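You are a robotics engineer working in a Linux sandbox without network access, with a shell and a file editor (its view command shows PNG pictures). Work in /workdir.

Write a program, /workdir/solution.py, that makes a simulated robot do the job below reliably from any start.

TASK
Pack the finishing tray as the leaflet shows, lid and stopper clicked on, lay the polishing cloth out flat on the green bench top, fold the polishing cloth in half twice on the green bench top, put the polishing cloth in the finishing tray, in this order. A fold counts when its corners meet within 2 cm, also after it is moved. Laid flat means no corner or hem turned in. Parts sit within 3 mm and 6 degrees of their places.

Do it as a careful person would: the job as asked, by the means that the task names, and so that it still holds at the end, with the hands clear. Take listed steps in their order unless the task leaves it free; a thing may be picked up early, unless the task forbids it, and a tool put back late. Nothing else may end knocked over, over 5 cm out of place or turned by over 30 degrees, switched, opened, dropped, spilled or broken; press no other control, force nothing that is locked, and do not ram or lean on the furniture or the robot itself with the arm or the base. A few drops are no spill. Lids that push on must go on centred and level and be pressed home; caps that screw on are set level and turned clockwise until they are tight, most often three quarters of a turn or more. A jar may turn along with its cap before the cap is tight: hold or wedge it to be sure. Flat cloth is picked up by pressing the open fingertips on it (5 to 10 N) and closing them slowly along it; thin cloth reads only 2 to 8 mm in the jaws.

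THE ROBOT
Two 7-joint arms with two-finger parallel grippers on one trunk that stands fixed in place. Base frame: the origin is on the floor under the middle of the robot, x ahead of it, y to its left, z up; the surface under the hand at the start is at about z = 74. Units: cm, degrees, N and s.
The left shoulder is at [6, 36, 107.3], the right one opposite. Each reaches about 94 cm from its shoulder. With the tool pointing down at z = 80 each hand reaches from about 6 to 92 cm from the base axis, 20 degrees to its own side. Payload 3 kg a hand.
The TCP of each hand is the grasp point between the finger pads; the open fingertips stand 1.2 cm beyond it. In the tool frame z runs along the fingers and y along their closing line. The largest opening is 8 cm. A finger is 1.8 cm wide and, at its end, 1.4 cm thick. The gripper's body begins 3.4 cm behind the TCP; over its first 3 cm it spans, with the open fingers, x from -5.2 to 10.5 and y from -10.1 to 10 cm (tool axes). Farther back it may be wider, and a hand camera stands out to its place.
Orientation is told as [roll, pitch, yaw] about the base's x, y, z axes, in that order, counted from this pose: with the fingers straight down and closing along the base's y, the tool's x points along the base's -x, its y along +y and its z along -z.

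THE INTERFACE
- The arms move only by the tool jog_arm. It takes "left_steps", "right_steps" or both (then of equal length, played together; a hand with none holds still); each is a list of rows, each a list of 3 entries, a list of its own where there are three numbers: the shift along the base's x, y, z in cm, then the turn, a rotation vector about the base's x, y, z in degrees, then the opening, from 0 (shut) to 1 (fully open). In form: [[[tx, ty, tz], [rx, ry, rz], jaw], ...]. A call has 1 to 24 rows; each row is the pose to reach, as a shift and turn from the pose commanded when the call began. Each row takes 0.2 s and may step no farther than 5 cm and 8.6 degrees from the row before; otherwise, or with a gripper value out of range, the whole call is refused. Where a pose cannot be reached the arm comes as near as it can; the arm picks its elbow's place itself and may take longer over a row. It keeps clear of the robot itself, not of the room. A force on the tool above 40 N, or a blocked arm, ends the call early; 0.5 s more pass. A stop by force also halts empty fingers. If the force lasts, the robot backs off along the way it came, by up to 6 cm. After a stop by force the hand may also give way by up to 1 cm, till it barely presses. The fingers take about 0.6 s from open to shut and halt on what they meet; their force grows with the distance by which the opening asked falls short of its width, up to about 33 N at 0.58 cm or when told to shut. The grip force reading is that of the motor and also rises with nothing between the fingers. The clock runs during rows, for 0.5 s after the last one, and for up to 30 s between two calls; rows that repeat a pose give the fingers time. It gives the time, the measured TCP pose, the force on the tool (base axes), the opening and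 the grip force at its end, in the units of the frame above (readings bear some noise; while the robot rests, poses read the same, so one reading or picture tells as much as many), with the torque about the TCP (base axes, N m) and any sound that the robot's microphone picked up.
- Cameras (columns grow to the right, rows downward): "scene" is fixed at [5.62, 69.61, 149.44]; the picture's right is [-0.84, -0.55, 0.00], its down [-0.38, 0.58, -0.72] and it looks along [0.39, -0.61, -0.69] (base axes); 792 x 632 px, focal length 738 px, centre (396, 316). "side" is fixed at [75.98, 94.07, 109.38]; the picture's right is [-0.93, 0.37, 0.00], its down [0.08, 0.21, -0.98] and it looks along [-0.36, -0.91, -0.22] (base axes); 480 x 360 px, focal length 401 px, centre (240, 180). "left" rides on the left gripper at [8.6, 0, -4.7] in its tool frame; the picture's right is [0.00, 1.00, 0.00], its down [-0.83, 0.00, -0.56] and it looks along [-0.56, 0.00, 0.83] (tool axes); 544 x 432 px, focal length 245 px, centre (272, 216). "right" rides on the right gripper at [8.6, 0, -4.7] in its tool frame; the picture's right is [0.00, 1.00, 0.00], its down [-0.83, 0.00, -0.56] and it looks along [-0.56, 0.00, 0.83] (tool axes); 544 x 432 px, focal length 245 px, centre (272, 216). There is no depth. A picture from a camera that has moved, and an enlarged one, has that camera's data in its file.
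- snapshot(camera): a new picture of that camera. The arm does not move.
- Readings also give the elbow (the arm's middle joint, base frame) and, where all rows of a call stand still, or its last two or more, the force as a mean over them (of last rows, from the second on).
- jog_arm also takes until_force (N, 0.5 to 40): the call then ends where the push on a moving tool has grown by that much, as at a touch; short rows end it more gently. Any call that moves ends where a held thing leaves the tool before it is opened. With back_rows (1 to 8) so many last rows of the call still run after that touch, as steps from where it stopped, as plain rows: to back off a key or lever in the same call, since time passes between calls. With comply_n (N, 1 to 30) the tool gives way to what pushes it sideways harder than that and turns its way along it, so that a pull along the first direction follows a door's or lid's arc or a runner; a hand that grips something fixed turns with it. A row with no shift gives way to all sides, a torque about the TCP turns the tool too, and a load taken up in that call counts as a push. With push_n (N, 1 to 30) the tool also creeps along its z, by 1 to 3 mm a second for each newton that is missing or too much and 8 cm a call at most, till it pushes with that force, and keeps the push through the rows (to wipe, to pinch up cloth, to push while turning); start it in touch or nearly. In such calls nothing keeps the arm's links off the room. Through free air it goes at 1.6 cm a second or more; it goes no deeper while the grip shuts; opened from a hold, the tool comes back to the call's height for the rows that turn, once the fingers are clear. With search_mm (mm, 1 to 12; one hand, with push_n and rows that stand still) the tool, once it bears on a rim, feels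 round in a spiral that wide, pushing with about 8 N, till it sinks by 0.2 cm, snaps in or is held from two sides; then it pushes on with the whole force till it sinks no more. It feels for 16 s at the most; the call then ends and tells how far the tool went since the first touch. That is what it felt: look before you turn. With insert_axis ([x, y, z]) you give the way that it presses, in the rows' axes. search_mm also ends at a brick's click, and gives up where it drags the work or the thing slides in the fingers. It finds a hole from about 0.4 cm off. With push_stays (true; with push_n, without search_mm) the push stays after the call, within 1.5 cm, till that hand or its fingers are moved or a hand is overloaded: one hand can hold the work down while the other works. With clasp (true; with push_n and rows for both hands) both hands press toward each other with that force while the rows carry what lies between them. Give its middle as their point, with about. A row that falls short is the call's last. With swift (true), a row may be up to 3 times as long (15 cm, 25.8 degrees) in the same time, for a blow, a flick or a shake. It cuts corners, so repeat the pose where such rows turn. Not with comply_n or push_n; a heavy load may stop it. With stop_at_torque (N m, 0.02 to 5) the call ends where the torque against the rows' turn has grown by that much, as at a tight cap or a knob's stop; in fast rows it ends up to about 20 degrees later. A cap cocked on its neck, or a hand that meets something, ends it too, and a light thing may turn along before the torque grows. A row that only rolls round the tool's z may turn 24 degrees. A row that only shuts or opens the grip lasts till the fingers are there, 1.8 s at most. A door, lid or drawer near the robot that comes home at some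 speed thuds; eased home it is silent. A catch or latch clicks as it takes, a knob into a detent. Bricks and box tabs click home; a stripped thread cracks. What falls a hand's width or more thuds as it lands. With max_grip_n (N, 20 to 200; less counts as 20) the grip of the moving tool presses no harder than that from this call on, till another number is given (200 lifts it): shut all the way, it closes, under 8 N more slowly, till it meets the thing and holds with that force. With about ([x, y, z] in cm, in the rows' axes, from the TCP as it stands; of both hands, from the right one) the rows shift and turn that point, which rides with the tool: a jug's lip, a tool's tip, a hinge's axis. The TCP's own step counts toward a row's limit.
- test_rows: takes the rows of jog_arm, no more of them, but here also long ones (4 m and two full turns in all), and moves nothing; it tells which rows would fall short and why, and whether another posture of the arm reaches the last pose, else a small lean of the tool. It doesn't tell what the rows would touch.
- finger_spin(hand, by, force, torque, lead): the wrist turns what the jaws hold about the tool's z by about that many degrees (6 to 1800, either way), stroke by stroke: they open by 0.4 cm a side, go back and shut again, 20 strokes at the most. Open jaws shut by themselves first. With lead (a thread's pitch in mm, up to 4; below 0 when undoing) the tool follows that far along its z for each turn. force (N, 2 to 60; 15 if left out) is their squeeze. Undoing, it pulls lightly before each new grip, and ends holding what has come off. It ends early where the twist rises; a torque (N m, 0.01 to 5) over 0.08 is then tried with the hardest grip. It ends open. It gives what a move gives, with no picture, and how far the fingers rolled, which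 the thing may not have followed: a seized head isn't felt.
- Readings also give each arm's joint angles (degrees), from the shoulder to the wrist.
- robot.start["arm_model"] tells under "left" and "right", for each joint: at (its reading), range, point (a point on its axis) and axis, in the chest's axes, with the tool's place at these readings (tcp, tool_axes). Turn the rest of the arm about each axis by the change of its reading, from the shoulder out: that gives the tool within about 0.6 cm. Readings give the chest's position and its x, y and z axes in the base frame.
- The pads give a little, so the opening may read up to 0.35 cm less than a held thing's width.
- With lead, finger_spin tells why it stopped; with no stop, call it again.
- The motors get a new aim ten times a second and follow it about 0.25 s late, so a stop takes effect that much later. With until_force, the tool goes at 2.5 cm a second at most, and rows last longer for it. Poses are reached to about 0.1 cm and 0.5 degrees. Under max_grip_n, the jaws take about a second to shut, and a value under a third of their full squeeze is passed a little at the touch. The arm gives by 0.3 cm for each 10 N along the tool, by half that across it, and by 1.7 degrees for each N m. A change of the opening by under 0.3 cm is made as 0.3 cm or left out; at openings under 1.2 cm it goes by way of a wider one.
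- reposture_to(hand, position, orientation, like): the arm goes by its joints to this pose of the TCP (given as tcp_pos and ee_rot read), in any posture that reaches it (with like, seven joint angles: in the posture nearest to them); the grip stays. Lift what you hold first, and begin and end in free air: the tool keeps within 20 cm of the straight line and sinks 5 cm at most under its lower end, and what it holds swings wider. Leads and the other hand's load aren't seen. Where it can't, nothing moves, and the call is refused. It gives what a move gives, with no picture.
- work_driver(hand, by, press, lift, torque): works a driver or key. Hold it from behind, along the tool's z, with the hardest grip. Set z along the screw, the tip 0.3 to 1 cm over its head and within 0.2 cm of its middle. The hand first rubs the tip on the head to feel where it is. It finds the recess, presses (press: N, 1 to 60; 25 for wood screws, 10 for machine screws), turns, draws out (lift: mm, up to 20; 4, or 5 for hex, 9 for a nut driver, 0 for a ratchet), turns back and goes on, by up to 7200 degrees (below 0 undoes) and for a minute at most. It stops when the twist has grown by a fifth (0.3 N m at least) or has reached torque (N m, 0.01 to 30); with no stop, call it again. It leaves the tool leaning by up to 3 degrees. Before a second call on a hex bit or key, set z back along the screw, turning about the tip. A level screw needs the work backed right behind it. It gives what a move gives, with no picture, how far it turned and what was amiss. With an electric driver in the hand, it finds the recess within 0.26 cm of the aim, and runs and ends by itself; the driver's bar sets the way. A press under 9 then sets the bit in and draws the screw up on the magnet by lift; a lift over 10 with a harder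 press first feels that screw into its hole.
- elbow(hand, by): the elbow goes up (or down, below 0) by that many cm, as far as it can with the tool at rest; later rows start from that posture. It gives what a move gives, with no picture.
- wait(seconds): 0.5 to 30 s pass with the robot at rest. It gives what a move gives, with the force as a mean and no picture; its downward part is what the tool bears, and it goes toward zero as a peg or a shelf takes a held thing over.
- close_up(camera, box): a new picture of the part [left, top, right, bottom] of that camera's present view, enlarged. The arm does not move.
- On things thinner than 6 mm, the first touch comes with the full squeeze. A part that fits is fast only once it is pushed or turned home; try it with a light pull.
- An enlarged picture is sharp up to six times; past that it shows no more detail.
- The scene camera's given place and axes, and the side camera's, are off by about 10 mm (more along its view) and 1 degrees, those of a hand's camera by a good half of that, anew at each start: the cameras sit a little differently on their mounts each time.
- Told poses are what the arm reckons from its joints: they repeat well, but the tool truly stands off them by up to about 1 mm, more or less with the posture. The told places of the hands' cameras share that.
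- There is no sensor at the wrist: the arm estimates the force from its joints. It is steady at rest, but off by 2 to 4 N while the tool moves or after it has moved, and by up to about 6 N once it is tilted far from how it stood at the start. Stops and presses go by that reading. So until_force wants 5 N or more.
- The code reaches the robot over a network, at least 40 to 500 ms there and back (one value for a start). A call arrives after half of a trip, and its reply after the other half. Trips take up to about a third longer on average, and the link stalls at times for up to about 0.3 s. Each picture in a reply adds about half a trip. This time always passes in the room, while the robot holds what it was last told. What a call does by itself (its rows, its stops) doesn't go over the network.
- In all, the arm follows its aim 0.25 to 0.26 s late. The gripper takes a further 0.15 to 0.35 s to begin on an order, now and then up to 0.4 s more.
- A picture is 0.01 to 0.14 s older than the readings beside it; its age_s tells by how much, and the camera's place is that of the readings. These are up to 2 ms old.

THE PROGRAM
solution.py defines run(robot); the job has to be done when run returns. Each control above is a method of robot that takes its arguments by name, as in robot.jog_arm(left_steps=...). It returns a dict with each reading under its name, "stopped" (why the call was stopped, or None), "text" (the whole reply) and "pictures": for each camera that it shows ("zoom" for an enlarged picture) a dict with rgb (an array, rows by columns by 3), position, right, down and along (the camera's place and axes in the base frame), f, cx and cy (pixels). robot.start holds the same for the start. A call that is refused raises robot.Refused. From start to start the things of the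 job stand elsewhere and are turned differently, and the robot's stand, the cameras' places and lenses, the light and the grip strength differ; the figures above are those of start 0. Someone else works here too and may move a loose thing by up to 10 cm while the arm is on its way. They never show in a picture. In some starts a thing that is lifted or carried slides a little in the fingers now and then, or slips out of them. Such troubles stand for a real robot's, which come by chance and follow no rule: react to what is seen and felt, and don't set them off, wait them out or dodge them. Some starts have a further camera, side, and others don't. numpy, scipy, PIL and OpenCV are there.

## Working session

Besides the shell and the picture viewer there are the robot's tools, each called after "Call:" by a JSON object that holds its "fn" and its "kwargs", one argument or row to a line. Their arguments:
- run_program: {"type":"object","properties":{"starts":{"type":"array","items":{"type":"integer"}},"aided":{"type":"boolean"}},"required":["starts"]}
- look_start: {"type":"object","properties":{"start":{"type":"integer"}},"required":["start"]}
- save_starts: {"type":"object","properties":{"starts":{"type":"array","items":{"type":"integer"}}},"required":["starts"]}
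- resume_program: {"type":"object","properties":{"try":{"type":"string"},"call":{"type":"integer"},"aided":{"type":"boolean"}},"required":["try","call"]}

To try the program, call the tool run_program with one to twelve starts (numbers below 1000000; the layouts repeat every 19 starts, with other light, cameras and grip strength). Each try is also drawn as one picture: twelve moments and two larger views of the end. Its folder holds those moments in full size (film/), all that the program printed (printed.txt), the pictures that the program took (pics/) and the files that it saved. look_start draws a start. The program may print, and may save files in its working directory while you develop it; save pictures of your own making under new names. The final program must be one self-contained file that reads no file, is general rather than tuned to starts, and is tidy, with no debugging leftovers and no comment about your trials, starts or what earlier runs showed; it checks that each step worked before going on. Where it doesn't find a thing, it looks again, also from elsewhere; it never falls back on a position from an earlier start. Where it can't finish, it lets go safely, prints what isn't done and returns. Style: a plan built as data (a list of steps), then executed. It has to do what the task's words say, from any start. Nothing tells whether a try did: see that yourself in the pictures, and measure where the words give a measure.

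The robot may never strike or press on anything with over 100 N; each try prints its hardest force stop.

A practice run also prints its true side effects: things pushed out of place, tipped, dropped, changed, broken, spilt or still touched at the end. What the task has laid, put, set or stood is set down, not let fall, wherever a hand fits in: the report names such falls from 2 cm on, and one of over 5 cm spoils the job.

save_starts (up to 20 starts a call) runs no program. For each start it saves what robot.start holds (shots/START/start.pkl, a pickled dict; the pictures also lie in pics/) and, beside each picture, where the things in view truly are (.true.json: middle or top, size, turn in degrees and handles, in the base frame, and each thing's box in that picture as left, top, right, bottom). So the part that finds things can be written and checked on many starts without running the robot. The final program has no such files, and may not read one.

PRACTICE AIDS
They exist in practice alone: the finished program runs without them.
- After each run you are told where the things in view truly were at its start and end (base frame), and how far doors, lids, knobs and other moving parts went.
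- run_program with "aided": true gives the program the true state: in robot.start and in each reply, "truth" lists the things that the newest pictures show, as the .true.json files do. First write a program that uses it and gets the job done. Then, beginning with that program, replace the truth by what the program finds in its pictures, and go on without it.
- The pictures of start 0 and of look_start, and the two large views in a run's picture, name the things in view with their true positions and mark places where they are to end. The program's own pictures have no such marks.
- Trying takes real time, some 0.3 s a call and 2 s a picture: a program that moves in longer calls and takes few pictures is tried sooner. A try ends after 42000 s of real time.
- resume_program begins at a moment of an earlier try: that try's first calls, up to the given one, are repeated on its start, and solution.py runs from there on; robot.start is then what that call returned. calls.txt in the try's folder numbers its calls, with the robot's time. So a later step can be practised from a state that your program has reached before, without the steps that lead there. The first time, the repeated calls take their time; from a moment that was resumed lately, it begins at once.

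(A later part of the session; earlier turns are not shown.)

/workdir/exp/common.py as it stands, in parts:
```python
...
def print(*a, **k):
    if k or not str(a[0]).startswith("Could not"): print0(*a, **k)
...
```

```bash
cd /workdir && sed -n 2230,2453p solution.py; awk 'length>130{print FILENAME": "FNR": "length}' solution.py
```

```text
    def straddles(self, hand, middle, line, fold):
        """Pinches across the crease, where that meets the cloth's edge."""
        outward = SIDE[hand] * line
        spot = self.outline.rim(middle, outward) - fold.insets[hand] * outward
        for pitch in fold.pitches:
            axes = tool(bearing(-outward), pitch)
            position = fingertips_at(spot, axes)
            yield Pinch(abs(pitch) / 30 + max(0.0, ROOMY - stretch(hand, position, axes)) ** 2, position, axes, fold.opening)

    def landing(self, fold):
        """Where the crease is to come down, so that the hands have room for the step after."""
        if fold is FIRST_FOLD:
            return np.array([self.back - 13.2, max(roomy_y(self.back - 27, 48.0), self.site.tray.foot[1] + 34)])
        bay = self.site.tray.point(CLOTH_BAY)
        return np.array([bay[0], max(roomy_y(bay[0], 44.0), bay[1] + 26)])

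    def pinch_doubled(self, pinches, force):
        """Pinch up both layers at both ends of the crease; whether the hands hold them.

        The lower layer rises in the right fingers only while the left hand holds the spine up, taut against them.
        They then grip once more with the crease level, so that the hems hang straight.
        """
        rig, left, right = self.rig, pinches["left"], pinches["right"]
        span = left.position - right.position
        radius = np.linalg.norm(span) - 1.0

        def swing_spine(height):
            rig.follow({"left": [(left.position + UP * z + unit(span) * (np.sqrt(radius ** 2 - z ** 2) - radius), None, 0.0)
                                 for z in np.linspace(max(rig.pos("left")[2] - left.position[2], 0.0), height, 8)]})

        def hold_down(openings):
            self.press({"right": [(0.0, opening) for opening in openings]}, force, push_stays=True)

        if not self.touch(pinches):
            return False
        hold_down([right.opening])
        self.gather({"left": left}, force)
        for height in SPINE_LIFTS:
            swing_spine(height)
            self.gather({"right": right}, force)
            rig.follow({"right": [(right.position + UP * 1.0, None, 0.0)] * 2})
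            caught = FOUR_LAYERS[0] < rig.width("right") < FOUR_LAYERS[1]
            rig.move("right", right.position + UP * 0.1, step=0.3)
            if caught or not self.holds("left"):
                break
            hold_down(np.linspace(0, right.opening, 14))
        if not (caught and self.holds("left")):
            swing_spine(0.3)
            return False
        hold_down([0.0])
        swing_spine(0.3)
        hold_down(np.minimum(np.linspace(0, 1.4, 8), 1) * REGRIP_OPENING)
        self.gather({"right": right}, force)
        rig.follow({h: [(pinch.position + UP * 4, None, 0.0)] for h, pinch in pinches.items()}, step=1.0)
        return all(map(self.holds, HANDS))

    def fold(self, fold):
        """Pinch up a ridge along the middle, lift it, and lay both halves down behind it."""
        rig, quad = self.rig, self.outline.quad()
        ends = [quad[side].mean(0) for side in fold.sides]
        line, landing, pole = unit(ends[0] - ends[1]), self.landing(fold), at(across(fold.way), 0)
        pinches = best_pair(*(self.straddles(h, np.mean(ends, 0), line, fold) for h in HANDS))
        take = partial(self.pinch, together=True) if fold is FIRST_FOLD else self.pinch_doubled
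        if not pinches or not take(pinches, fold.force):
            raise Trouble("the crease could not be pinched up")
        centre = np.mean([pinch.position for pinch in pinches.values()], 0)
        spin = turn(UP, wrap(bearing(fold.way) + 90 - bearing(line), 180))

        def path(*profile):
            legs = {h: [] for h in HANDS}
            for (h, pinch), (short, height, opening) in product(pinches.items(), profile):
                middle = np.maximum(landing - short * fold.way, [NEAREST_X, -np.inf])
                arm = spin @ at(pinch.position - centre, 0)
                position = at(middle, pinch.position[2] + height) + arm + TAUT * unit(arm)
                axes = turn(pole, self.lean(h, position, spin @ pinch.axes, pole)) @ spin @ pinch.axes
                legs[h].append((position, axes, opening / FULL_OPEN))
            return legs

        hang, free = (CLOTH_SIDE - fold.opening) / 2, fold.opening / 2 + 1
        lifted = path((DRAG, hang + 2, 0))
        rig.follow({h: [(pinches[h].position + UP * (hang - 2), None, None)] + lifted[h] for h in HANDS}, step=2.0)
        rig.call("wait", seconds=1.0)
        rig.follow(path((DRAG - 1, hang + 0.8, 0), (12, hang - 2.2, 0), (7, hang - 5.5, 0), (1.5, 1.5, 0), (0, 0.6, 0)), step=1.6)
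        rig.follow(path(*[(-opening / 2, 0.6, opening) for opening in np.minimum(np.arange(0.75, free + 2.5, 0.75), free)]))
        rig.follow(path((-free / 2, 9, free)), step=1.5)
        self.where = landing - 7 * fold.way
        self.check_size(extent(self.look().edge), fold)

    def in_tray(self):
        """Look down into the tray; points of the cloth in and round its bay, and whether it shows a pleat."""
        site = self.site
        view, bay = site.view_tray(), site.tray.point(CLOTH_BAY, BAY_FLOOR + 0.8)
        grid = Grid(bay[:2] - 20, bay[:2] + 20, 0.125)
        points = grid.points(bay[2])
        cloth = (view.sample(cloth_pixels(view)[0], points) > 0.5) & (site.ground(points)[..., 2] < bay[2])
        cloth = largest(ndimage.binary_opening(cloth, np.ones((5, 5))))
        inner = ndimage.distance_transform_edt(cloth) * grid.cell > 1.2
        return grid.world(np.argwhere(cloth)), inner.any() and creasing(view, grid, bay[2], inner) > PLEAT

    def spine_pinch(self, pitch):
        """A pinch whose inner finger stays on the folded cloth while the outer one sweeps all its layers up."""
        corners = self.outline.quad()[:2]
        outward = across(unit(corners[0] - corners[1]))
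        axes = turn(at(across(outward), 0), 3.0) @ tool(bearing(outward) + 90, pitch)
        spot = self.outline.rim(self.outline.centre - 0.7 * AHEAD[:2], outward) - (SPINE_DEPTH - SPINE_OPENING / 2) * outward
        position = at(fingertips_at(spot, axes), BENCH_Z + 0.05 + finger_drop(axes, SPINE_OPENING))
        return Pinch(0.0, position, axes, SPINE_OPENING, drift=-0.465 * at(outward, 0))

    def stow(self):
        """Draw the folded cloth by its spine over the rim and into the tray's bay."""
        rig, site = self.rig, self.site
        self.in_tray()
        bay, inward = site.tray.point(CLOTH_BAY, BAY_FLOOR), -site.tray.axes[:, 1]
        profile = [bay + along * inward + UP * height for along, height in ((-16, 4.5), (-4, 4.0), (3, 2.5), (6, 0.8))]
        pitch = next((p for p in (0, 5, 10, 15) if all(stretch("right", point + UP * TIP, tool(0, p)) > NEAREST + 0.5
                                                       for point in profile)), 20)
        for _ in range(3):
            site.park("left")
            if self.pinch({"right": self.spine_pinch(pitch)}):
                break
            self.release(["right"])
            self.check_size(extent(self.look().edge), SECOND_FOLD)
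        else:
            raise Trouble("the folded cloth could not be pinched up")
        axes = tool(site.tray.yaw, pitch)
        rig.follow({"right": [(point + UP * tip_height(axes), axes, None) for point in profile]}, step=1.5)
        end = rig.pos("right")
        rig.follow({"right": [(end + inward * opening / 2, None, opening / FULL_OPEN) for opening in (1, 2, 3, 3, 3)]
                    + [(end + 1.5 * inward + UP * 6, None, None)]}, step=1.5)
        cloth, pleated = self.in_tray()
        if pleated or not len(cloth) or not site.in_bay(cloth, -0.5).all():
            raise Trouble("the cloth does not lie smoothly in the tray's bay")
        self.check_size(extent(cloth), SECOND_FOLD)

    def retrieve(self, cloth):
        """Pinch the cloth up out of the tray and set it down on the bench."""
        rig, site = self.rig, self.site
        spot = cloth[np.argmin(np.linalg.norm(cloth - cloth.mean(0), axis=1))]
        axes = tool(0, self.lean("right", at(spot, 86.0), tool()))
        if not self.pinch({"right": Pinch(0.0, fingertips_at(spot, axes) + UP * BAY_FLOOR, axes, SPINE_OPENING)}):
            raise Trouble("the cloth could not be taken out of the tray")
        high, low = at(self.middle + [8, -14], HANG_Z), at(self.middle + [0, 8], BENCH_Z + 4)
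        rig.follow({"right": [(at([high[0], spot[1] + 6], 100), tool(), None), (high, None, None), (low, None, None)]}, step=2.5)
        self.release(["right"])
        self.where = self.middle

    def lay_flat(self):
        """Spread the cloth on the bench, wherever an earlier step has left it."""
        if self.outline is not None:
            cloth, _ = self.in_tray()
            cloth = cloth[self.site.in_bay(cloth, 5.5)]
            if len(cloth) > 500:
                self.retrieve(cloth)
        self.spread()

    def let_go(self):
        """After a failed step, lower what the hands still hold of the cloth, and open them."""
        rig, hands = self.rig, [h for h in HANDS if self.holds(h)]
        if hands:
            rig.follow({h: [(np.minimum(rig.pos(h), self.site.ground(rig.pos(h)) + UP * 5), None, None)] for h in hands},
                       step=1.0, until_force=10.0)
            self.release(hands)
        self.site.lift_hands()


# ---------------------------------------------------------------- the plan

NOTHING_TO_MEASURE = (ValueError, IndexError, cv2.error)


@dataclass
class Step:
    """An action that checks its own result, how to let go after it fails, and how many steps back the plan then resumes."""
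    goal: str
    action: Callable
    let_go: Callable
    tries: int
    back: int = 0


def make_plan(site):
    packer, folder = Packer(site), Folder(site)
    return [
        Step("find the things on the bench", site.survey, site.lift_hands, 3),
        *[Step(f"pack the {part.name}", partial(packer.pack, part), packer.put_aside, 10) for part in PARTS],
        Step("lay the cloth out flat", folder.lay_flat, folder.let_go, 4),
        Step("fold the cloth in half", partial(folder.fold, FIRST_FOLD), folder.let_go, 6, back=1),
        Step("fold the cloth in half again", partial(folder.fold, SECOND_FOLD), folder.let_go, 10, back=2),
        Step("put the cloth in the tray", folder.stow, folder.let_go, 4, back=3),
    ]


def attempt(robot, goal, action):
    """Carry the action out; whether it worked."""
    try:
        action()
    except (Trouble, robot.Refused, *NOTHING_TO_MEASURE) as trouble:
        print(f"Could not {goal}: {trouble}")
        return False
    return True


def execute(robot, plan):
    """Work through the plan; the steps that remain undone."""
    index = 0
    while index < len(plan):
        step = plan[index]
        if attempt(robot, step.goal, step.action):
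            index += 1
            continue
        attempt(robot, "let go", step.let_go)
        step.tries -= 1
        if not step.tries:
            break
        index -= step.back
    return plan[index:]


def run(robot):
    site = Workplace(Rig(robot))
    undone = execute(robot, make_plan(site))
    attempt(robot, "take the hands clear", site.lift_hands)
    print("Not done: " + ", ".join(step.goal for step in undone) if undone else "The job is done.")
solution.py: 782: 138
solution.py: 855: 131
solution.py: 1449: 131
solution.py: 1879: 133
solution.py: 1893: 131
solution.py: 1980: 132
```

View /workdir/runs/198_start2007/film.png

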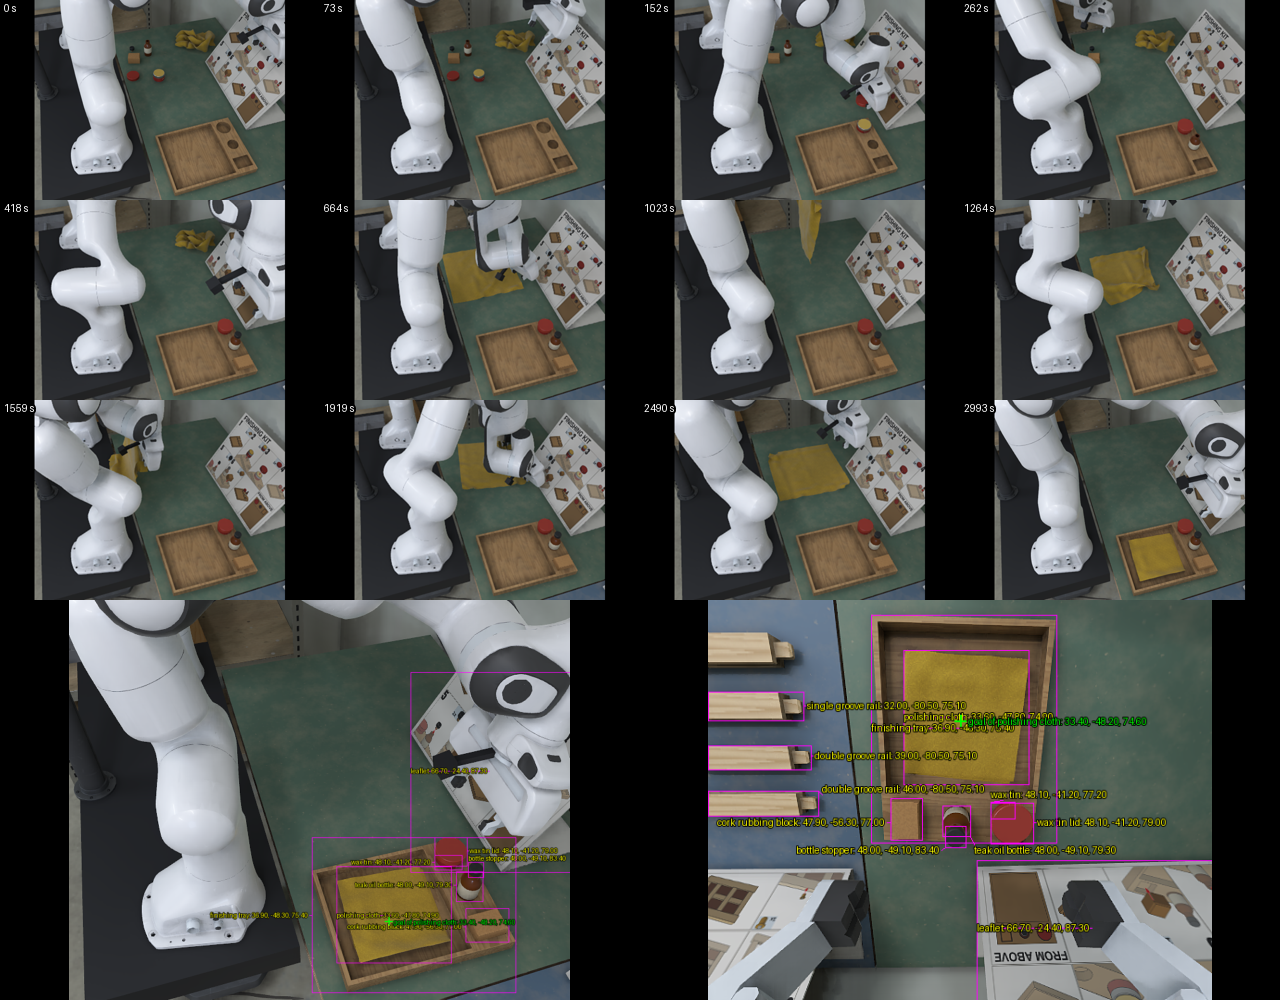

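```bash
cd /workdir && cat > leafmove.py <<'E'
import sys,glob,cv2,numpy as np
for d in sys.argv[1:]:
    fs=sorted(glob.glob(d+'/film/*.png'))
    ims=[cv2.imread(f) for f in fs]
    print(d, ims[0].shape)
    sift=cv2.SIFT_create()
    m=np.zeros(ims[0].shape[:2],np.uint8); m[:, ims[0].shape[1]*2//3:]=255
    k0,d0=sift.detectAndCompute(ims[0],m)
    for f,im in zip(fs[1:],ims[1:]):
        k,dd=sift.detectAndCompute(im,m)
        mm=[a for a,b in cv2.BFMatcher().knnMatch(d0,dd,k=2) if a.distance<0.7*b.distance]
        s=np.array([np.subtract(k[a.trainIdx].pt,k0[a.queryIdx].pt) for a in mm])
        print(f.split('/')[-1],len(s),np.round(np.median(s,0),1))
E
./py leafmove.py runs/198_start2007; ls runs/198_start2007/pics | wc -l; ls runs/198_start2007/pics | head -10; wc -l runs/198_start2007/calls.txt
```

```text
runs/198_start2007 (400, 640, 3)
01_73s.png 142 [0. 0.]
02_152s.png 54 [-0.  0.]
03_262s.png 133 [-0.   0.1]
04_418s.png 37 [-0.1  0.1]
05_664s.png 101 [0. 0.]
06_1023s.png 123 [ 0. -0.]
07_1264s.png 103 [3.7 9.4]
08_1559s.png 96 [3.6 9.4]
09_1919s.png 78 [4.9 9.4]
10_2490s.png 99 [4.2 9.5]
11_2993s.png 28 [1.  9.1]
622
000_left.json
000_left.png
000_right.json
000_right.png
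000_scene.json
000_scene.png
000_side.json
000_side.png
002_left.json
002_left.png
1243 runs/198_start2007/calls.txt
```

```bash
cd /workdir && grep -n -i 'leaflet' solution.py | cut -c1-190; grep -n '^class \|^# ----' solution.py
```

```text
763:def find_leaflet(views, grid, bench):
764:    """The two ends of the line on which the leaflet's face stands on the bench."""
780:LEAFLET_RISE = np.array([13.4, 0.0, 26.5])
845:        self.bench = self.leaflet = self.tray = self.covered = None
850:        """Points on the leaflet, on the one that stands in line with it on the next bench, and on the wall behind them."""
851:        border = np.array([self.leaflet[:, 0].min() - 3, self.bench[0][1]])
852:        slope = np.linspace(0, 1, 22)[:, None] * LEAFLET_RISE
853:        feet = np.vstack([np.linspace(*self.leaflet, 30), np.linspace(border, border - [0, 30], 12)])
855:        flanks = [at(foot, BENCH_Z) + slope * [1, 1, share] for foot in (*self.leaflet, border) for share in np.arange(0, 1, 0.15)]
881:        """Whether these points are on the green top, off the tray and not under the leaflet."""
884:        face = np.interp(xy[..., 1], self.leaflet[:, 1], self.leaflet[:, 0])
885:        behind = ((xy[..., 0] > face - margin) & (xy[..., 1] > self.leaflet[0, 1] - margin)
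886:                  & (xy[..., 1] < self.leaflet[1, 1] + margin))
890:        """Go up, across and down, at a height that clears the leaflet."""
952:        leaflet = find_leaflet(views, self.grid, bench)
953:        if leaflet is None:
954:            raise Trouble("the leaflet is not in sight")
955:        self.bench, self.leaflet, self.tray = bench, leaflet, tray
990:        allowed = self.open_bench(ground, 3.0) | self.open_bench(ground, 0.5) & (ground[..., 0] < self.leaflet[:, 0].max() + 2)
1007:        x = float(np.clip(self.leaflet[:, 0].min() - 20, 40, 50))
1415:        wish = np.array([np.clip(site.leaflet[:, 0].min() - 17, 40.0, 48.0), max(site.tray.foot[1] + 30, -4.0)])
1436:        """Where the leaflet shows the part."""
1514:        """Put the part where the leaflet shows it, and click it on if it is a cap."""
1836:        leaflet = self.site.leaflet
1837:        return np.interp([self.lane - 18, self.lane + 18], leaflet[:, 1], leaflet[:, 0]).min()
1841:        """Where the cloth is laid out: between the bench's edge and the leaflet, and not too near the shoulders."""
1893:        """The angle nearest to the wish at which the tool can lean about this line, for the arm's reach and the leaflet's sake."""
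31:class Trouble(Exception):
79:# ---------------------------------------------------------------- cameras
81:class View:
117:class Grid:
135:# ---------------------------------------------------------------- arms
180:class Rig:
297:# ---------------------------------------------------------------- colours and calibration
398:# ---------------------------------------------------------------- the kit's parts
420:class Part:
491:class Place:
548:class Edges:
601:class Paintwork:
778:# ---------------------------------------------------------------- the workplace
839:class Workplace:
1037:# ---------------------------------------------------------------- packing the tray
1049:class Grasp:
1123:class Packer:
1549:# ---------------------------------------------------------------- the cloth's shape
1597:class Anchor:
1606:class Outline:
1766:# ---------------------------------------------------------------- handling the cloth
1781:class Pinch:
1792:class Lift:
1818:class ClothHands:
2184:# ---------------------------------------------------------------- folding and stowing the cloth
2197:class Fold:
2217:class Folder(ClothHands):
2396:# ---------------------------------------------------------------- the plan
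2402:class Step:
```

```bash
cd /workdir && awk '$2>1015 && $2<1270' runs/198_start2007/calls.txt | paste - - - - ; ls runs/198_start2007/pics | grep png | tr '\n' ' ' | cut -c1-3000
```

```text
415 1016.7 s jog_arm	416 1018.4 s jog_arm	417 1022.7 s jog_arm	418 1024.9 s jog_arm
419 1027.8 s jog_arm	420 1029.6 s wait	421 1033.7 s jog_arm	422 1037.7 s jog_arm
423 1039.3 s jog_arm	424 1041.7 s jog_arm	425 1044.6 s jog_arm	426 1046.4 s jog_arm
427 1049.6 s jog_arm	428 1050.0 s snapshot	429 1050.4 s snapshot	430 1052.5 s jog_arm
431 1052.9 s snapshot	432 1053.4 s snapshot	433 1060.6 s jog_arm	434 1062.5 s jog_arm
435 1064.6 s jog_arm	436 1066.5 s jog_arm	437 1068.5 s jog_arm	438 1077.3 s jog_arm
439 1085.4 s jog_arm	440 1086.7 s jog_arm	441 1091.5 s jog_arm	442 1093.4 s jog_arm
443 1095.8 s jog_arm	444 1097.6 s wait	445 1101.5 s jog_arm	446 1105.1 s jog_arm
447 1106.8 s jog_arm	448 1108.9 s jog_arm	449 1111.7 s jog_arm	450 1113.5 s jog_arm
451 1117.1 s jog_arm	452 1117.4 s snapshot	453 1117.8 s snapshot	454 1120.4 s jog_arm
455 1120.7 s snapshot	456 1121.2 s snapshot	457 1128.8 s jog_arm	458 1131.4 s jog_arm
459 1134.0 s jog_arm	460 1136.2 s jog_arm	461 1138.2 s jog_arm	462 1146.2 s jog_arm
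463 1158.1 s jog_arm	464 1159.3 s jog_arm	465 1161.1 s jog_arm	466 1166.4 s jog_arm
467 1170.1 s jog_arm	468 1175.6 s jog_arm	469 1177.4 s wait	470 1181.4 s jog_arm
471 1185.3 s jog_arm	472 1187.0 s jog_arm	473 1190.4 s jog_arm	474 1194.0 s jog_arm
475 1196.0 s jog_arm	476 1201.2 s jog_arm	477 1201.5 s snapshot	478 1202.0 s snapshot
479 1204.0 s jog_arm	480 1204.4 s snapshot	481 1204.8 s snapshot	482 1211.4 s jog_arm
483 1213.1 s jog_arm	484 1214.5 s elbow	485 1216.8 s jog_arm	486 1220.2 s jog_arm
487 1221.6 s jog_arm	488 1223.4 s jog_arm	489 1228.7 s jog_arm	490 1229.0 s snapshot
491 1229.5 s snapshot	492 1231.3 s jog_arm	493 1231.7 s snapshot	494 1232.2 s snapshot
495 1238.7 s jog_arm	496 1240.3 s jog_arm	497 1242.3 s jog_arm	498 1245.5 s jog_arm
499 1247.0 s jog_arm	500 1248.5 s jog_arm	501 1253.3 s jog_arm	502 1253.6 s snapshot
503 1254.1 s snapshot	504 1256.0 s jog_arm	505 1256.3 s snapshot	506 1256.8 s snapshot
507 1264.2 s jog_arm	508 1266.2 s jog_arm	509 1268.2 s jog_arm	
000_left.png 000_right.png 000_scene.png 000_side.png 002_left.png 003_right.png 005_left.png 006_right.png 010_left.png 011_right.png 013_left.png 014_right.png 017_left.png 018_right.png 020_left.png 021_right.png 024_left.png 025_right.png 028_left.png 029_right.png 034_left.png 035_right.png 038_left.png 039_right.png 043_right.png 046_right.png 047_zoom.png 050_zoom.png 052_zoom.png 056_right.png 059_right.png 061_right.png 068_right.png 072_right.png 073_zoom.png 075_right.png 078_right.png 079_zoom.png 081_zoom.png 084_zoom.png 087_right.png 090_right.png 092_right.png 1010_left.png 1011_right.png 1013_left.png 1014_right.png 1034_left.png 1035_right.png 1037_left.png 1038_right.png 1049_left.png 1050_right.png 1052_left.png 1053_right.png 105_right.png 1065_left.png 1066_right.png 1068_left.png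 1069_right.png 1081_left.png 1082_right.png 1084_left.png 1085_right.png 108_right.png 1098_left.png 1099_right.png 109_zoom.png 1101_left.png 1102_right.png 1115_left.png 1116_right.png 1118_left.png 1119_right.png 111_right.png 1132_left.png 1133_right.png 1135_left.png 1136_right.png 113_right.png 114_zoom.png 1158_left.png 1159_right.png 1161_left.png 1162_right.png 117_zoom.png 1184_left.png 1185_right.png 1187_left.png 1188_right.png 1198_left.png 1199_right.png 119_zoom.png 1201_left.png 1202_right.png 1212_left.png 1213_right.png 1215_left.png 1216_right.png 1230_left.png 1231_right.png 1233_left.png 1234_right.png 123_right.png 1244_left.png 1245_right.png 1247_left.png 1248_right.png 125_right.png 1263_left.png 1264_right.png 1266_left.png 1267_right.png 127_right.png 1294_left.png 1295_right.png 1297_left.png 1298_right.png 1301_right.png 1313_right.png 134_right.png 137_right.png 138_zoom.png 140_right.png 142_right.png 143_zoom.png 146_zoom.png 148_zoom.png 151_right.png 155_right.png 157_right.png 169_right.png 171_right.png 172_zoom.png 175_right.png 177_right.png 178_zoom.png 181_zoom.png 184_zoom.png 187_left.png 195_zoom.png 197_zoom.png 200_right.png 202_right.png 205_right.png 211_right.png 213_right.png 214_zoom.png 221_left.png 222_right.png 224_left.png 225_right.png 243_left.png 244_right.png 246_left.png 247_right.png 271_left.png 272_right.png 274_left.png 275_right.png 298_left.png 299_right.png 301_left.png 302_right.png 325_left.png 326_right.png 328_left.png 329_right.png 339_left.png 340_right.png 343_left.png 344_right.png 360_left.png 361_right.png 363_left.png 364_right.png 393_left.png 394_right.png 396_left.png 397_right.png 400_right.png 413_right.png 415_right.png 428_left.png 429_right.png 431_left.png 432_right.png 453_left.png 454_right.png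 456_left.png 457_right.png 478_left.png 479_right.png 481_left.png 482_right.png 503_left.png 504_right.png 506_left.png 507_right.png 530_left.png 531_right.png 533_left.png 534_right.png 543_left.png 544_right.png 546_left.png 547_right.png 555_left.png 556_right.png 558_left.png 559_right.png 581_left.png 582_right.png 584_left.png 585_right.png 599_left.png 600_right.
```

```bash
cd /workdir && sed -n 776,1036p solution.py
```

```text
# ---------------------------------------------------------------- the workplace

LEAFLET_RISE = np.array([13.4, 0.0, 26.5])
HEAP_HEIGHT = 7.5
TRAY_RIM = np.array([[x, y, TRAY_HEIGHT] for x in (-15, *np.linspace(-14.2, 15, 31)) for y in (-11.5, 11.5, *np.linspace(-10.7, 10.7, 23))
                     if x > 7.1 or x < -14.1 or abs(y) > 10.6])


def clearance(points, position, axes, opening):
    """The gap between the hand, with its fingers this far apart, and the points."""
    local = (points - position) @ axes
    local[:, 1] = np.abs(local[:, 1])
    half = opening / 2
    boxes = (((-1.0, half, -1.0), (1.0, half + 1.5, TIP)), ((-1.1, half, -3.4), (1.1, half + 2.7, -1.0)),
             ((-3.6, 0, -11.0), (3.6, 10.3, -3.4)), ((-5.4, 0, -10.0), (10.8, 3.0, -3.4)),
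             ((-6.5, 0, -28.0), (6.5, 6.5, -9.0)))
    return min(np.linalg.norm(np.maximum(0, np.maximum(low - local, local - high)), axis=1).min(initial=30.0)
               for low, high in map(np.array, boxes))


def hand_points(position, axes):
    """Points on the hand and wrist, for the other hand to keep clear of."""
    body = [[x, y, z] for x in (-3.6, 3.6) for y in np.linspace(-10.3, 10.3, 7) for z in (-3.4, -7, -11)]
    camera = [[x, y, z] for x in (-5.4, 7, 10.8) for y in (-3, 3) for z in (-3.4, -10)]
    wrist = [ring(6.5, z)[::6] for z in (-12, -20, -28)]
    return position + np.vstack([body, camera, *wrist]) @ axes.T


def arm_line(hand, position, axes):
    """Points along the middle of the wrist and the forearm, with the elbow up."""
    wrist = position - 20.7 * axes[:, 2]
    back = SHOULDER[hand] - wrist
    joint = wrist + 8.8 * unit(back - (back @ axes[:, 2]) * axes[:, 2])
    elbow = (joint + SHOULDER[hand]) / 2 + UP * np.sqrt(max(36 ** 2 - stretch(hand, position, axes) ** 2 / 4, 0))
    bends = (position - 10 * axes[:, 2], wrist - 5 * axes[:, 2], joint, elbow)
    return np.vstack([np.linspace(a, b, 10) for a, b in zip(bends, bends[1:])])


def arms_apart(left, right):
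    """Whether the two hands can take these poses at once."""
    gaps = np.linalg.norm(arm_line("left", *left)[:, None] - arm_line("right", *right), axis=-1)
    return gaps.min() > 14.5 and clearance(hand_points(*left), *right, FULL_OPEN / 2) > 1.8


def body_points(part, place):
    """Points on the part's surface, to keep clear of."""
    if part.round:
        layers = [ring(1.2 if part is BOTTLE and z > 6.5 else part.radius, z)[::2]
                  for z in np.arange(part.height, 0, -0.7)]
    else:
        layers = [[[x, y, z] for x in np.linspace(-2, 2, 5) for y in np.linspace(-2.8, 2.8, 7)]
                  for z in np.arange(part.height, 0, -0.9)]
    return place.foot + np.concatenate(layers) @ place.axes.T


def eye_pose(point, yaw, pitch):
    """The tool pose that puts the hand's camera at this point."""
    axes = tool(yaw, pitch)
    return np.asarray(point, float) - axes @ CAMERA_IN_TOOL, axes


class Workplace:
    """What is known of the bench and the things on it, and moves that keep clear of them."""

    def __init__(self, rig):
        self.rig = rig
        self.grid = Grid((10, -80), (105, 68), 0.25)
        self.bench = self.leaflet = self.tray = self.covered = None
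        self.places = {}
        self.heap = np.zeros((0, 3))

    def backdrop(self):
        """Points on the leaflet, on the one that stands in line with it on the next bench, and on the wall behind them."""
        border = np.array([self.leaflet[:, 0].min() - 3, self.bench[0][1]])
        slope = np.linspace(0, 1, 22)[:, None] * LEAFLET_RISE
        feet = np.vstack([np.linspace(*self.leaflet, 30), np.linspace(border, border - [0, 30], 12)])
        faces = [at(foot, BENCH_Z) + slope for foot in feet]
        flanks = [at(foot, BENCH_Z) + slope * [1, 1, share] for foot in (*self.leaflet, border) for share in np.arange(0, 1, 0.15)]
        wall = [[self.bench[1][0], y, z] for y in np.arange(-80, 70, 4.0) for z in np.arange(75, 135, 4.0)]
        return np.vstack([*faces, *flanks, wall])

    def clutter(self, but=None, give=0.0):
        """Points on the tray's rim, the heaped cloth (pressed down by as much as it may give) and the parts."""
        parts = [body_points(part, place) for part, place in self.places.items() if part is not but]
        return np.vstack([self.tray.foot + TRAY_RIM @ self.tray.axes.T, self.heap - UP * give, *parts])

    def obstacles(self, but=None, give=0.0):
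        return np.vstack([self.backdrop(), self.clutter(but, give)])

    def in_bay(self, xy, margin=0.0):
        return np.all(np.abs(self.tray.local(xy) - CLOTH_BAY) < BAY_SIDE / 2 - margin, -1)

    def on_tray(self, xy, margin=0.0):
        return over_tray(self.tray, xy, margin)

    def ground(self, xy):
        """The points of the bench, the tray's bay or its pocketed shelf on which things would rest here."""
        xy = np.asarray(xy, float)[..., :2]
        shelf = self.tray.local(xy)[..., 0] > CLOTH_BAY[0] + BAY_SIDE / 2
        z = BENCH_Z + self.on_tray(xy) * np.where(shelf, TRAY_HEIGHT, BAY_FLOOR)
        return np.concatenate([xy, z[..., None]], -1)

    def open_bench(self, xy, margin=0.0):
        """Whether these points are on the green top, off the tray and not under the leaflet."""
        xy = np.asarray(xy, float)[..., :2]
        inside = np.all((xy > self.bench[0] + margin) & (xy < self.bench[1] - margin), -1)
        face = np.interp(xy[..., 1], self.leaflet[:, 1], self.leaflet[:, 0])
        behind = ((xy[..., 0] > face - margin) & (xy[..., 1] > self.leaflet[0, 1] - margin)
                  & (xy[..., 1] < self.leaflet[1, 1] + margin))
        return inside & ~self.on_tray(xy, margin) & ~behind

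    def travel(self, hand, position, axes, jaw=None, height=None):
        """Go up, across and down, at a height that clears the leaflet."""
        rig = self.rig
        start, first = rig.pos(hand), rig.axes(hand)
        height = max(start[2], position[2]) if height is None else height
        backdrop = self.backdrop()
        poses = [(start + share * (position - start), between(hand, first, axes, share))
                 for share in np.linspace(0.1, 0.9, 9)]
        while height < 112 and min(clearance(backdrop, at(p, height), a, FULL_OPEN) for p, a in poses) < 1.0:
            height += 2.0
        path = [(at(start, height), None, None)] if abs(height - start[2]) > 0.3 else []
        path += [(at(poses[4][0], height), poses[4][1], jaw), (at(position, height), axes, jaw)]
        if abs(height - position[2]) > 0.01:
            path.append((position, axes, jaw))
        if "force" in (rig.follow({hand: path})["stopped"] or ""):
            raise Trouble(f"the {hand} hand met something on its way")
        if np.linalg.norm(rig.pos(hand) - position) > 1.5:
            self.recover(hand, position, axes)

    def recover(self, hand, position, axes):
        """Reach a pose in free air by way of the joints after the straight way fell short."""
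        rig = self.rig
        rig.move(hand, at(rig.pos(hand), max(rig.pos(hand)[2], 100.0)))
        if rig.repose(hand, at(position, max(position[2], 100.0)), axes):
            rig.move(hand, position, axes)
        if np.linalg.norm(rig.pos(hand) - position) > 1.5:
            raise Trouble(f"the {hand} hand cannot reach {np.round(position)}")

    def park(self, hand):
        """Put the hand up and out of the other one's way."""
        rest = np.array([38.0, 58.0 * SIDE[hand], 116.0])
        if np.linalg.norm(self.rig.pos(hand) - rest) > 2:
            self.travel(hand, rest, tool(), height=max(self.rig.pos(hand)[2], 102.0))

    def lift_hands(self, z=102.0):
        rig = self.rig
        if min(rig.pos(h)[2] for h in HANDS) < z - 1:
            rig.follow({h: [(at(rig.pos(h), max(rig.pos(h)[2], z)), None, None)] for h in HANDS})

    def views_from(self, poses):
        """Bring both open hands to these poses, high over the bench, and take their pictures."""
        rig = self.rig
        self.lift_hands()
        crowded = 20 - (rig.pos("left") - rig.pos("right"))[1]
        if crowded > 1:
            rig.follow({h: [(rig.pos(h) + LEFTWARD * SIDE[h] * crowded / 2, None, None)] for h in HANDS})
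        rig.follow({h: [((rig.pos(h) + position) / 2, between(h, rig.axes(h), axes, 0.5), 1.0), (position, axes, 1.0)]
                    for h, (position, axes) in poses.items()})
        for h, (position, axes) in poses.items():
            if np.linalg.norm(rig.pos(h) - position) > 6 or angle_between(rig.axes(h), axes) > 15:
                self.recover(h, position, axes)
        return [rig.look(h) for h in HANDS]

    def overview(self, apart=27.0, z=112.0):
        """Pictures of the whole bench from both hands."""
        return [view for x, pitch in ((52.0, -5.0), (46.0, 28.0)) for view in
                self.views_from({h: (np.array([x, apart * SIDE[h], z]), tool(0, pitch)) for h in HANDS})]

    def map_fixtures(self, views):
        tray = find_tray(views, self.grid)
        if tray is None:
            raise Trouble("the tray is not in sight")
        bench = find_bench(views, self.grid, tray)
        leaflet = find_leaflet(views, self.grid, bench)
        if leaflet is None:
            raise Trouble("the leaflet is not in sight")
        self.bench, self.leaflet, self.tray = bench, leaflet, tray

    def view_tray(self):
        """Measure the tray from straight above with the right hand; the picture."""
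        for _ in range(2):
            self.park("left")
            was = self.tray.foot
            self.travel("right", *eye_pose(was + UP * 36, 0, 21), jaw=1.0)
            view = self.rig.look("right")
            found = (refine(view, TRAY_OUTLINES, self.tray, 1.5, 2.0), find_tray([view], self.grid))
            self.tray = max(filter(None, found), key=lambda place: place.score)
            if self.tray.score > 0.25 and np.linalg.norm(self.tray.foot - was) < 4:
                return view
            self.map_fixtures(self.overview())
        raise Trouble("the tray cannot be measured")

    def map_things(self, views, parts):
        """Note where the cloth and these parts lie."""
        allowed = self.open_bench(self.grid.points(BENCH_Z), 0.5)
        yellow = (vote(views, self.grid, "yellow", BENCH_Z + 2) > 0.4) & allowed
        cloth = largest(ndimage.binary_opening(yellow, np.ones((5, 5))))
        cells = self.grid.world(np.argwhere(cloth[::4, ::4]) * 4, BENCH_Z)
        depth = ndimage.distance_transform_edt(cloth)[::4, ::4][cloth[::4, ::4]] * self.grid.cell
        tops = np.minimum(3.5 + 1.5 * depth, HEAP_HEIGHT)
        self.heap = np.vstack([cells + np.outer(tops * share, UP) for share in (0.3, 0.65, 1.0)])
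        self.covered = ndimage.binary_erosion(cloth, iterations=8)
        self.places = {part: place for part, place in self.places.items() if part not in parts}
        for part in sorted(parts, key=lambda part: part is TIN):
            place = self.spot(part, views)
            if place is not None:
                self.places[part] = place

    def spot(self, part, views, ruled_out=()):
        """The part's rough place on the open bench or on the tray, or None."""
        ground = self.ground(self.grid.points(BENCH_Z))
        allowed = self.open_bench(ground, 3.0) | self.open_bench(ground, 0.5) & (ground[..., 0] < self.leaflet[:, 0].max() + 2)
        allowed = allowed & ~(self.covered & (part is TIN)) | self.on_tray(ground, 0.5)
        taken = [(middle_of(other, place), other.radius + 1.0) for other, place in self.places.items()]
        for xy, radius in taken + [(xy, 2.5) for xy in ruled_out]:
            allowed &= np.linalg.norm(ground[..., :2] - xy[:2], axis=-1) > radius
        colourings = [part_colours(view, self.tray) for view in views]
        best = Place(None, score=0.5)
        for patches in part.patches:
            score = ndimage.gaussian_filter(likeness(patches, views, colourings, self.grid, ground), 1.0) * allowed
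            cell = np.unravel_index(np.argmax(score), score.shape)
            if best.score < min(score[cell] - 0.1 * (best.foot is not None), 0.65):
                best = Place(ground[cell], score=score[cell])
        return None if best.foot is None else best

    def calibrate(self):
        """Find each hand camera's true seat from views of the bench's speckle."""
        rig = self.rig
        x = float(np.clip(self.leaflet[:, 0].min() - 20, 40, 50))
        low = self.tray.foot[1] + 16
        centres = {"left": np.array([x, low + 44]), "right": np.array([x, low])}
        views = {h: [] for h in HANDS}
        for shift, z, yaw, pitch in (((2, 0), 104, 0, 25), ((2, -8), 87, 0, 0), ((2, 8), 87, 0, 0),
                                     ((0, 6), 89, -75, 10), ((2, 0), 88, 0, 30), ((0, -6), 89, 75, 10)):
            rig.follow({h: [(at(centres[h] + shift, z), tool(yaw, pitch), 1.0)] for h in HANDS})
            for h in HANDS:
                views[h].append(rig.look(h))
        rig.follow({h: [(at(centres[h], 100), tool(), 1.0)] for h in HANDS})
        for h in HANDS:
            correction, misfit, _ = fit_mount(views[h], centres[h])
            if misfit > 0.1 or np.abs(correction).max() > 3.0:
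                raise Trouble(f"the {h} camera's views of the bench do not agree")
            rig.correction[h] = correction

    def survey(self):
        rig = self.rig
        rig.gain = {}
        views = self.overview()
        rig.gain = {h: white_balance(views[k::2]) for k, h in enumerate(HANDS)}
        for view, hand in zip(views, HANDS * 2):
            view.rgb = np.clip(view.rgb * rig.gain[hand], 0, 255).astype(np.uint8)
        self.map_fixtures(views)
        self.calibrate()
        views = self.overview()
        self.map_fixtures(views)
        self.map_things(views, PARTS)
```

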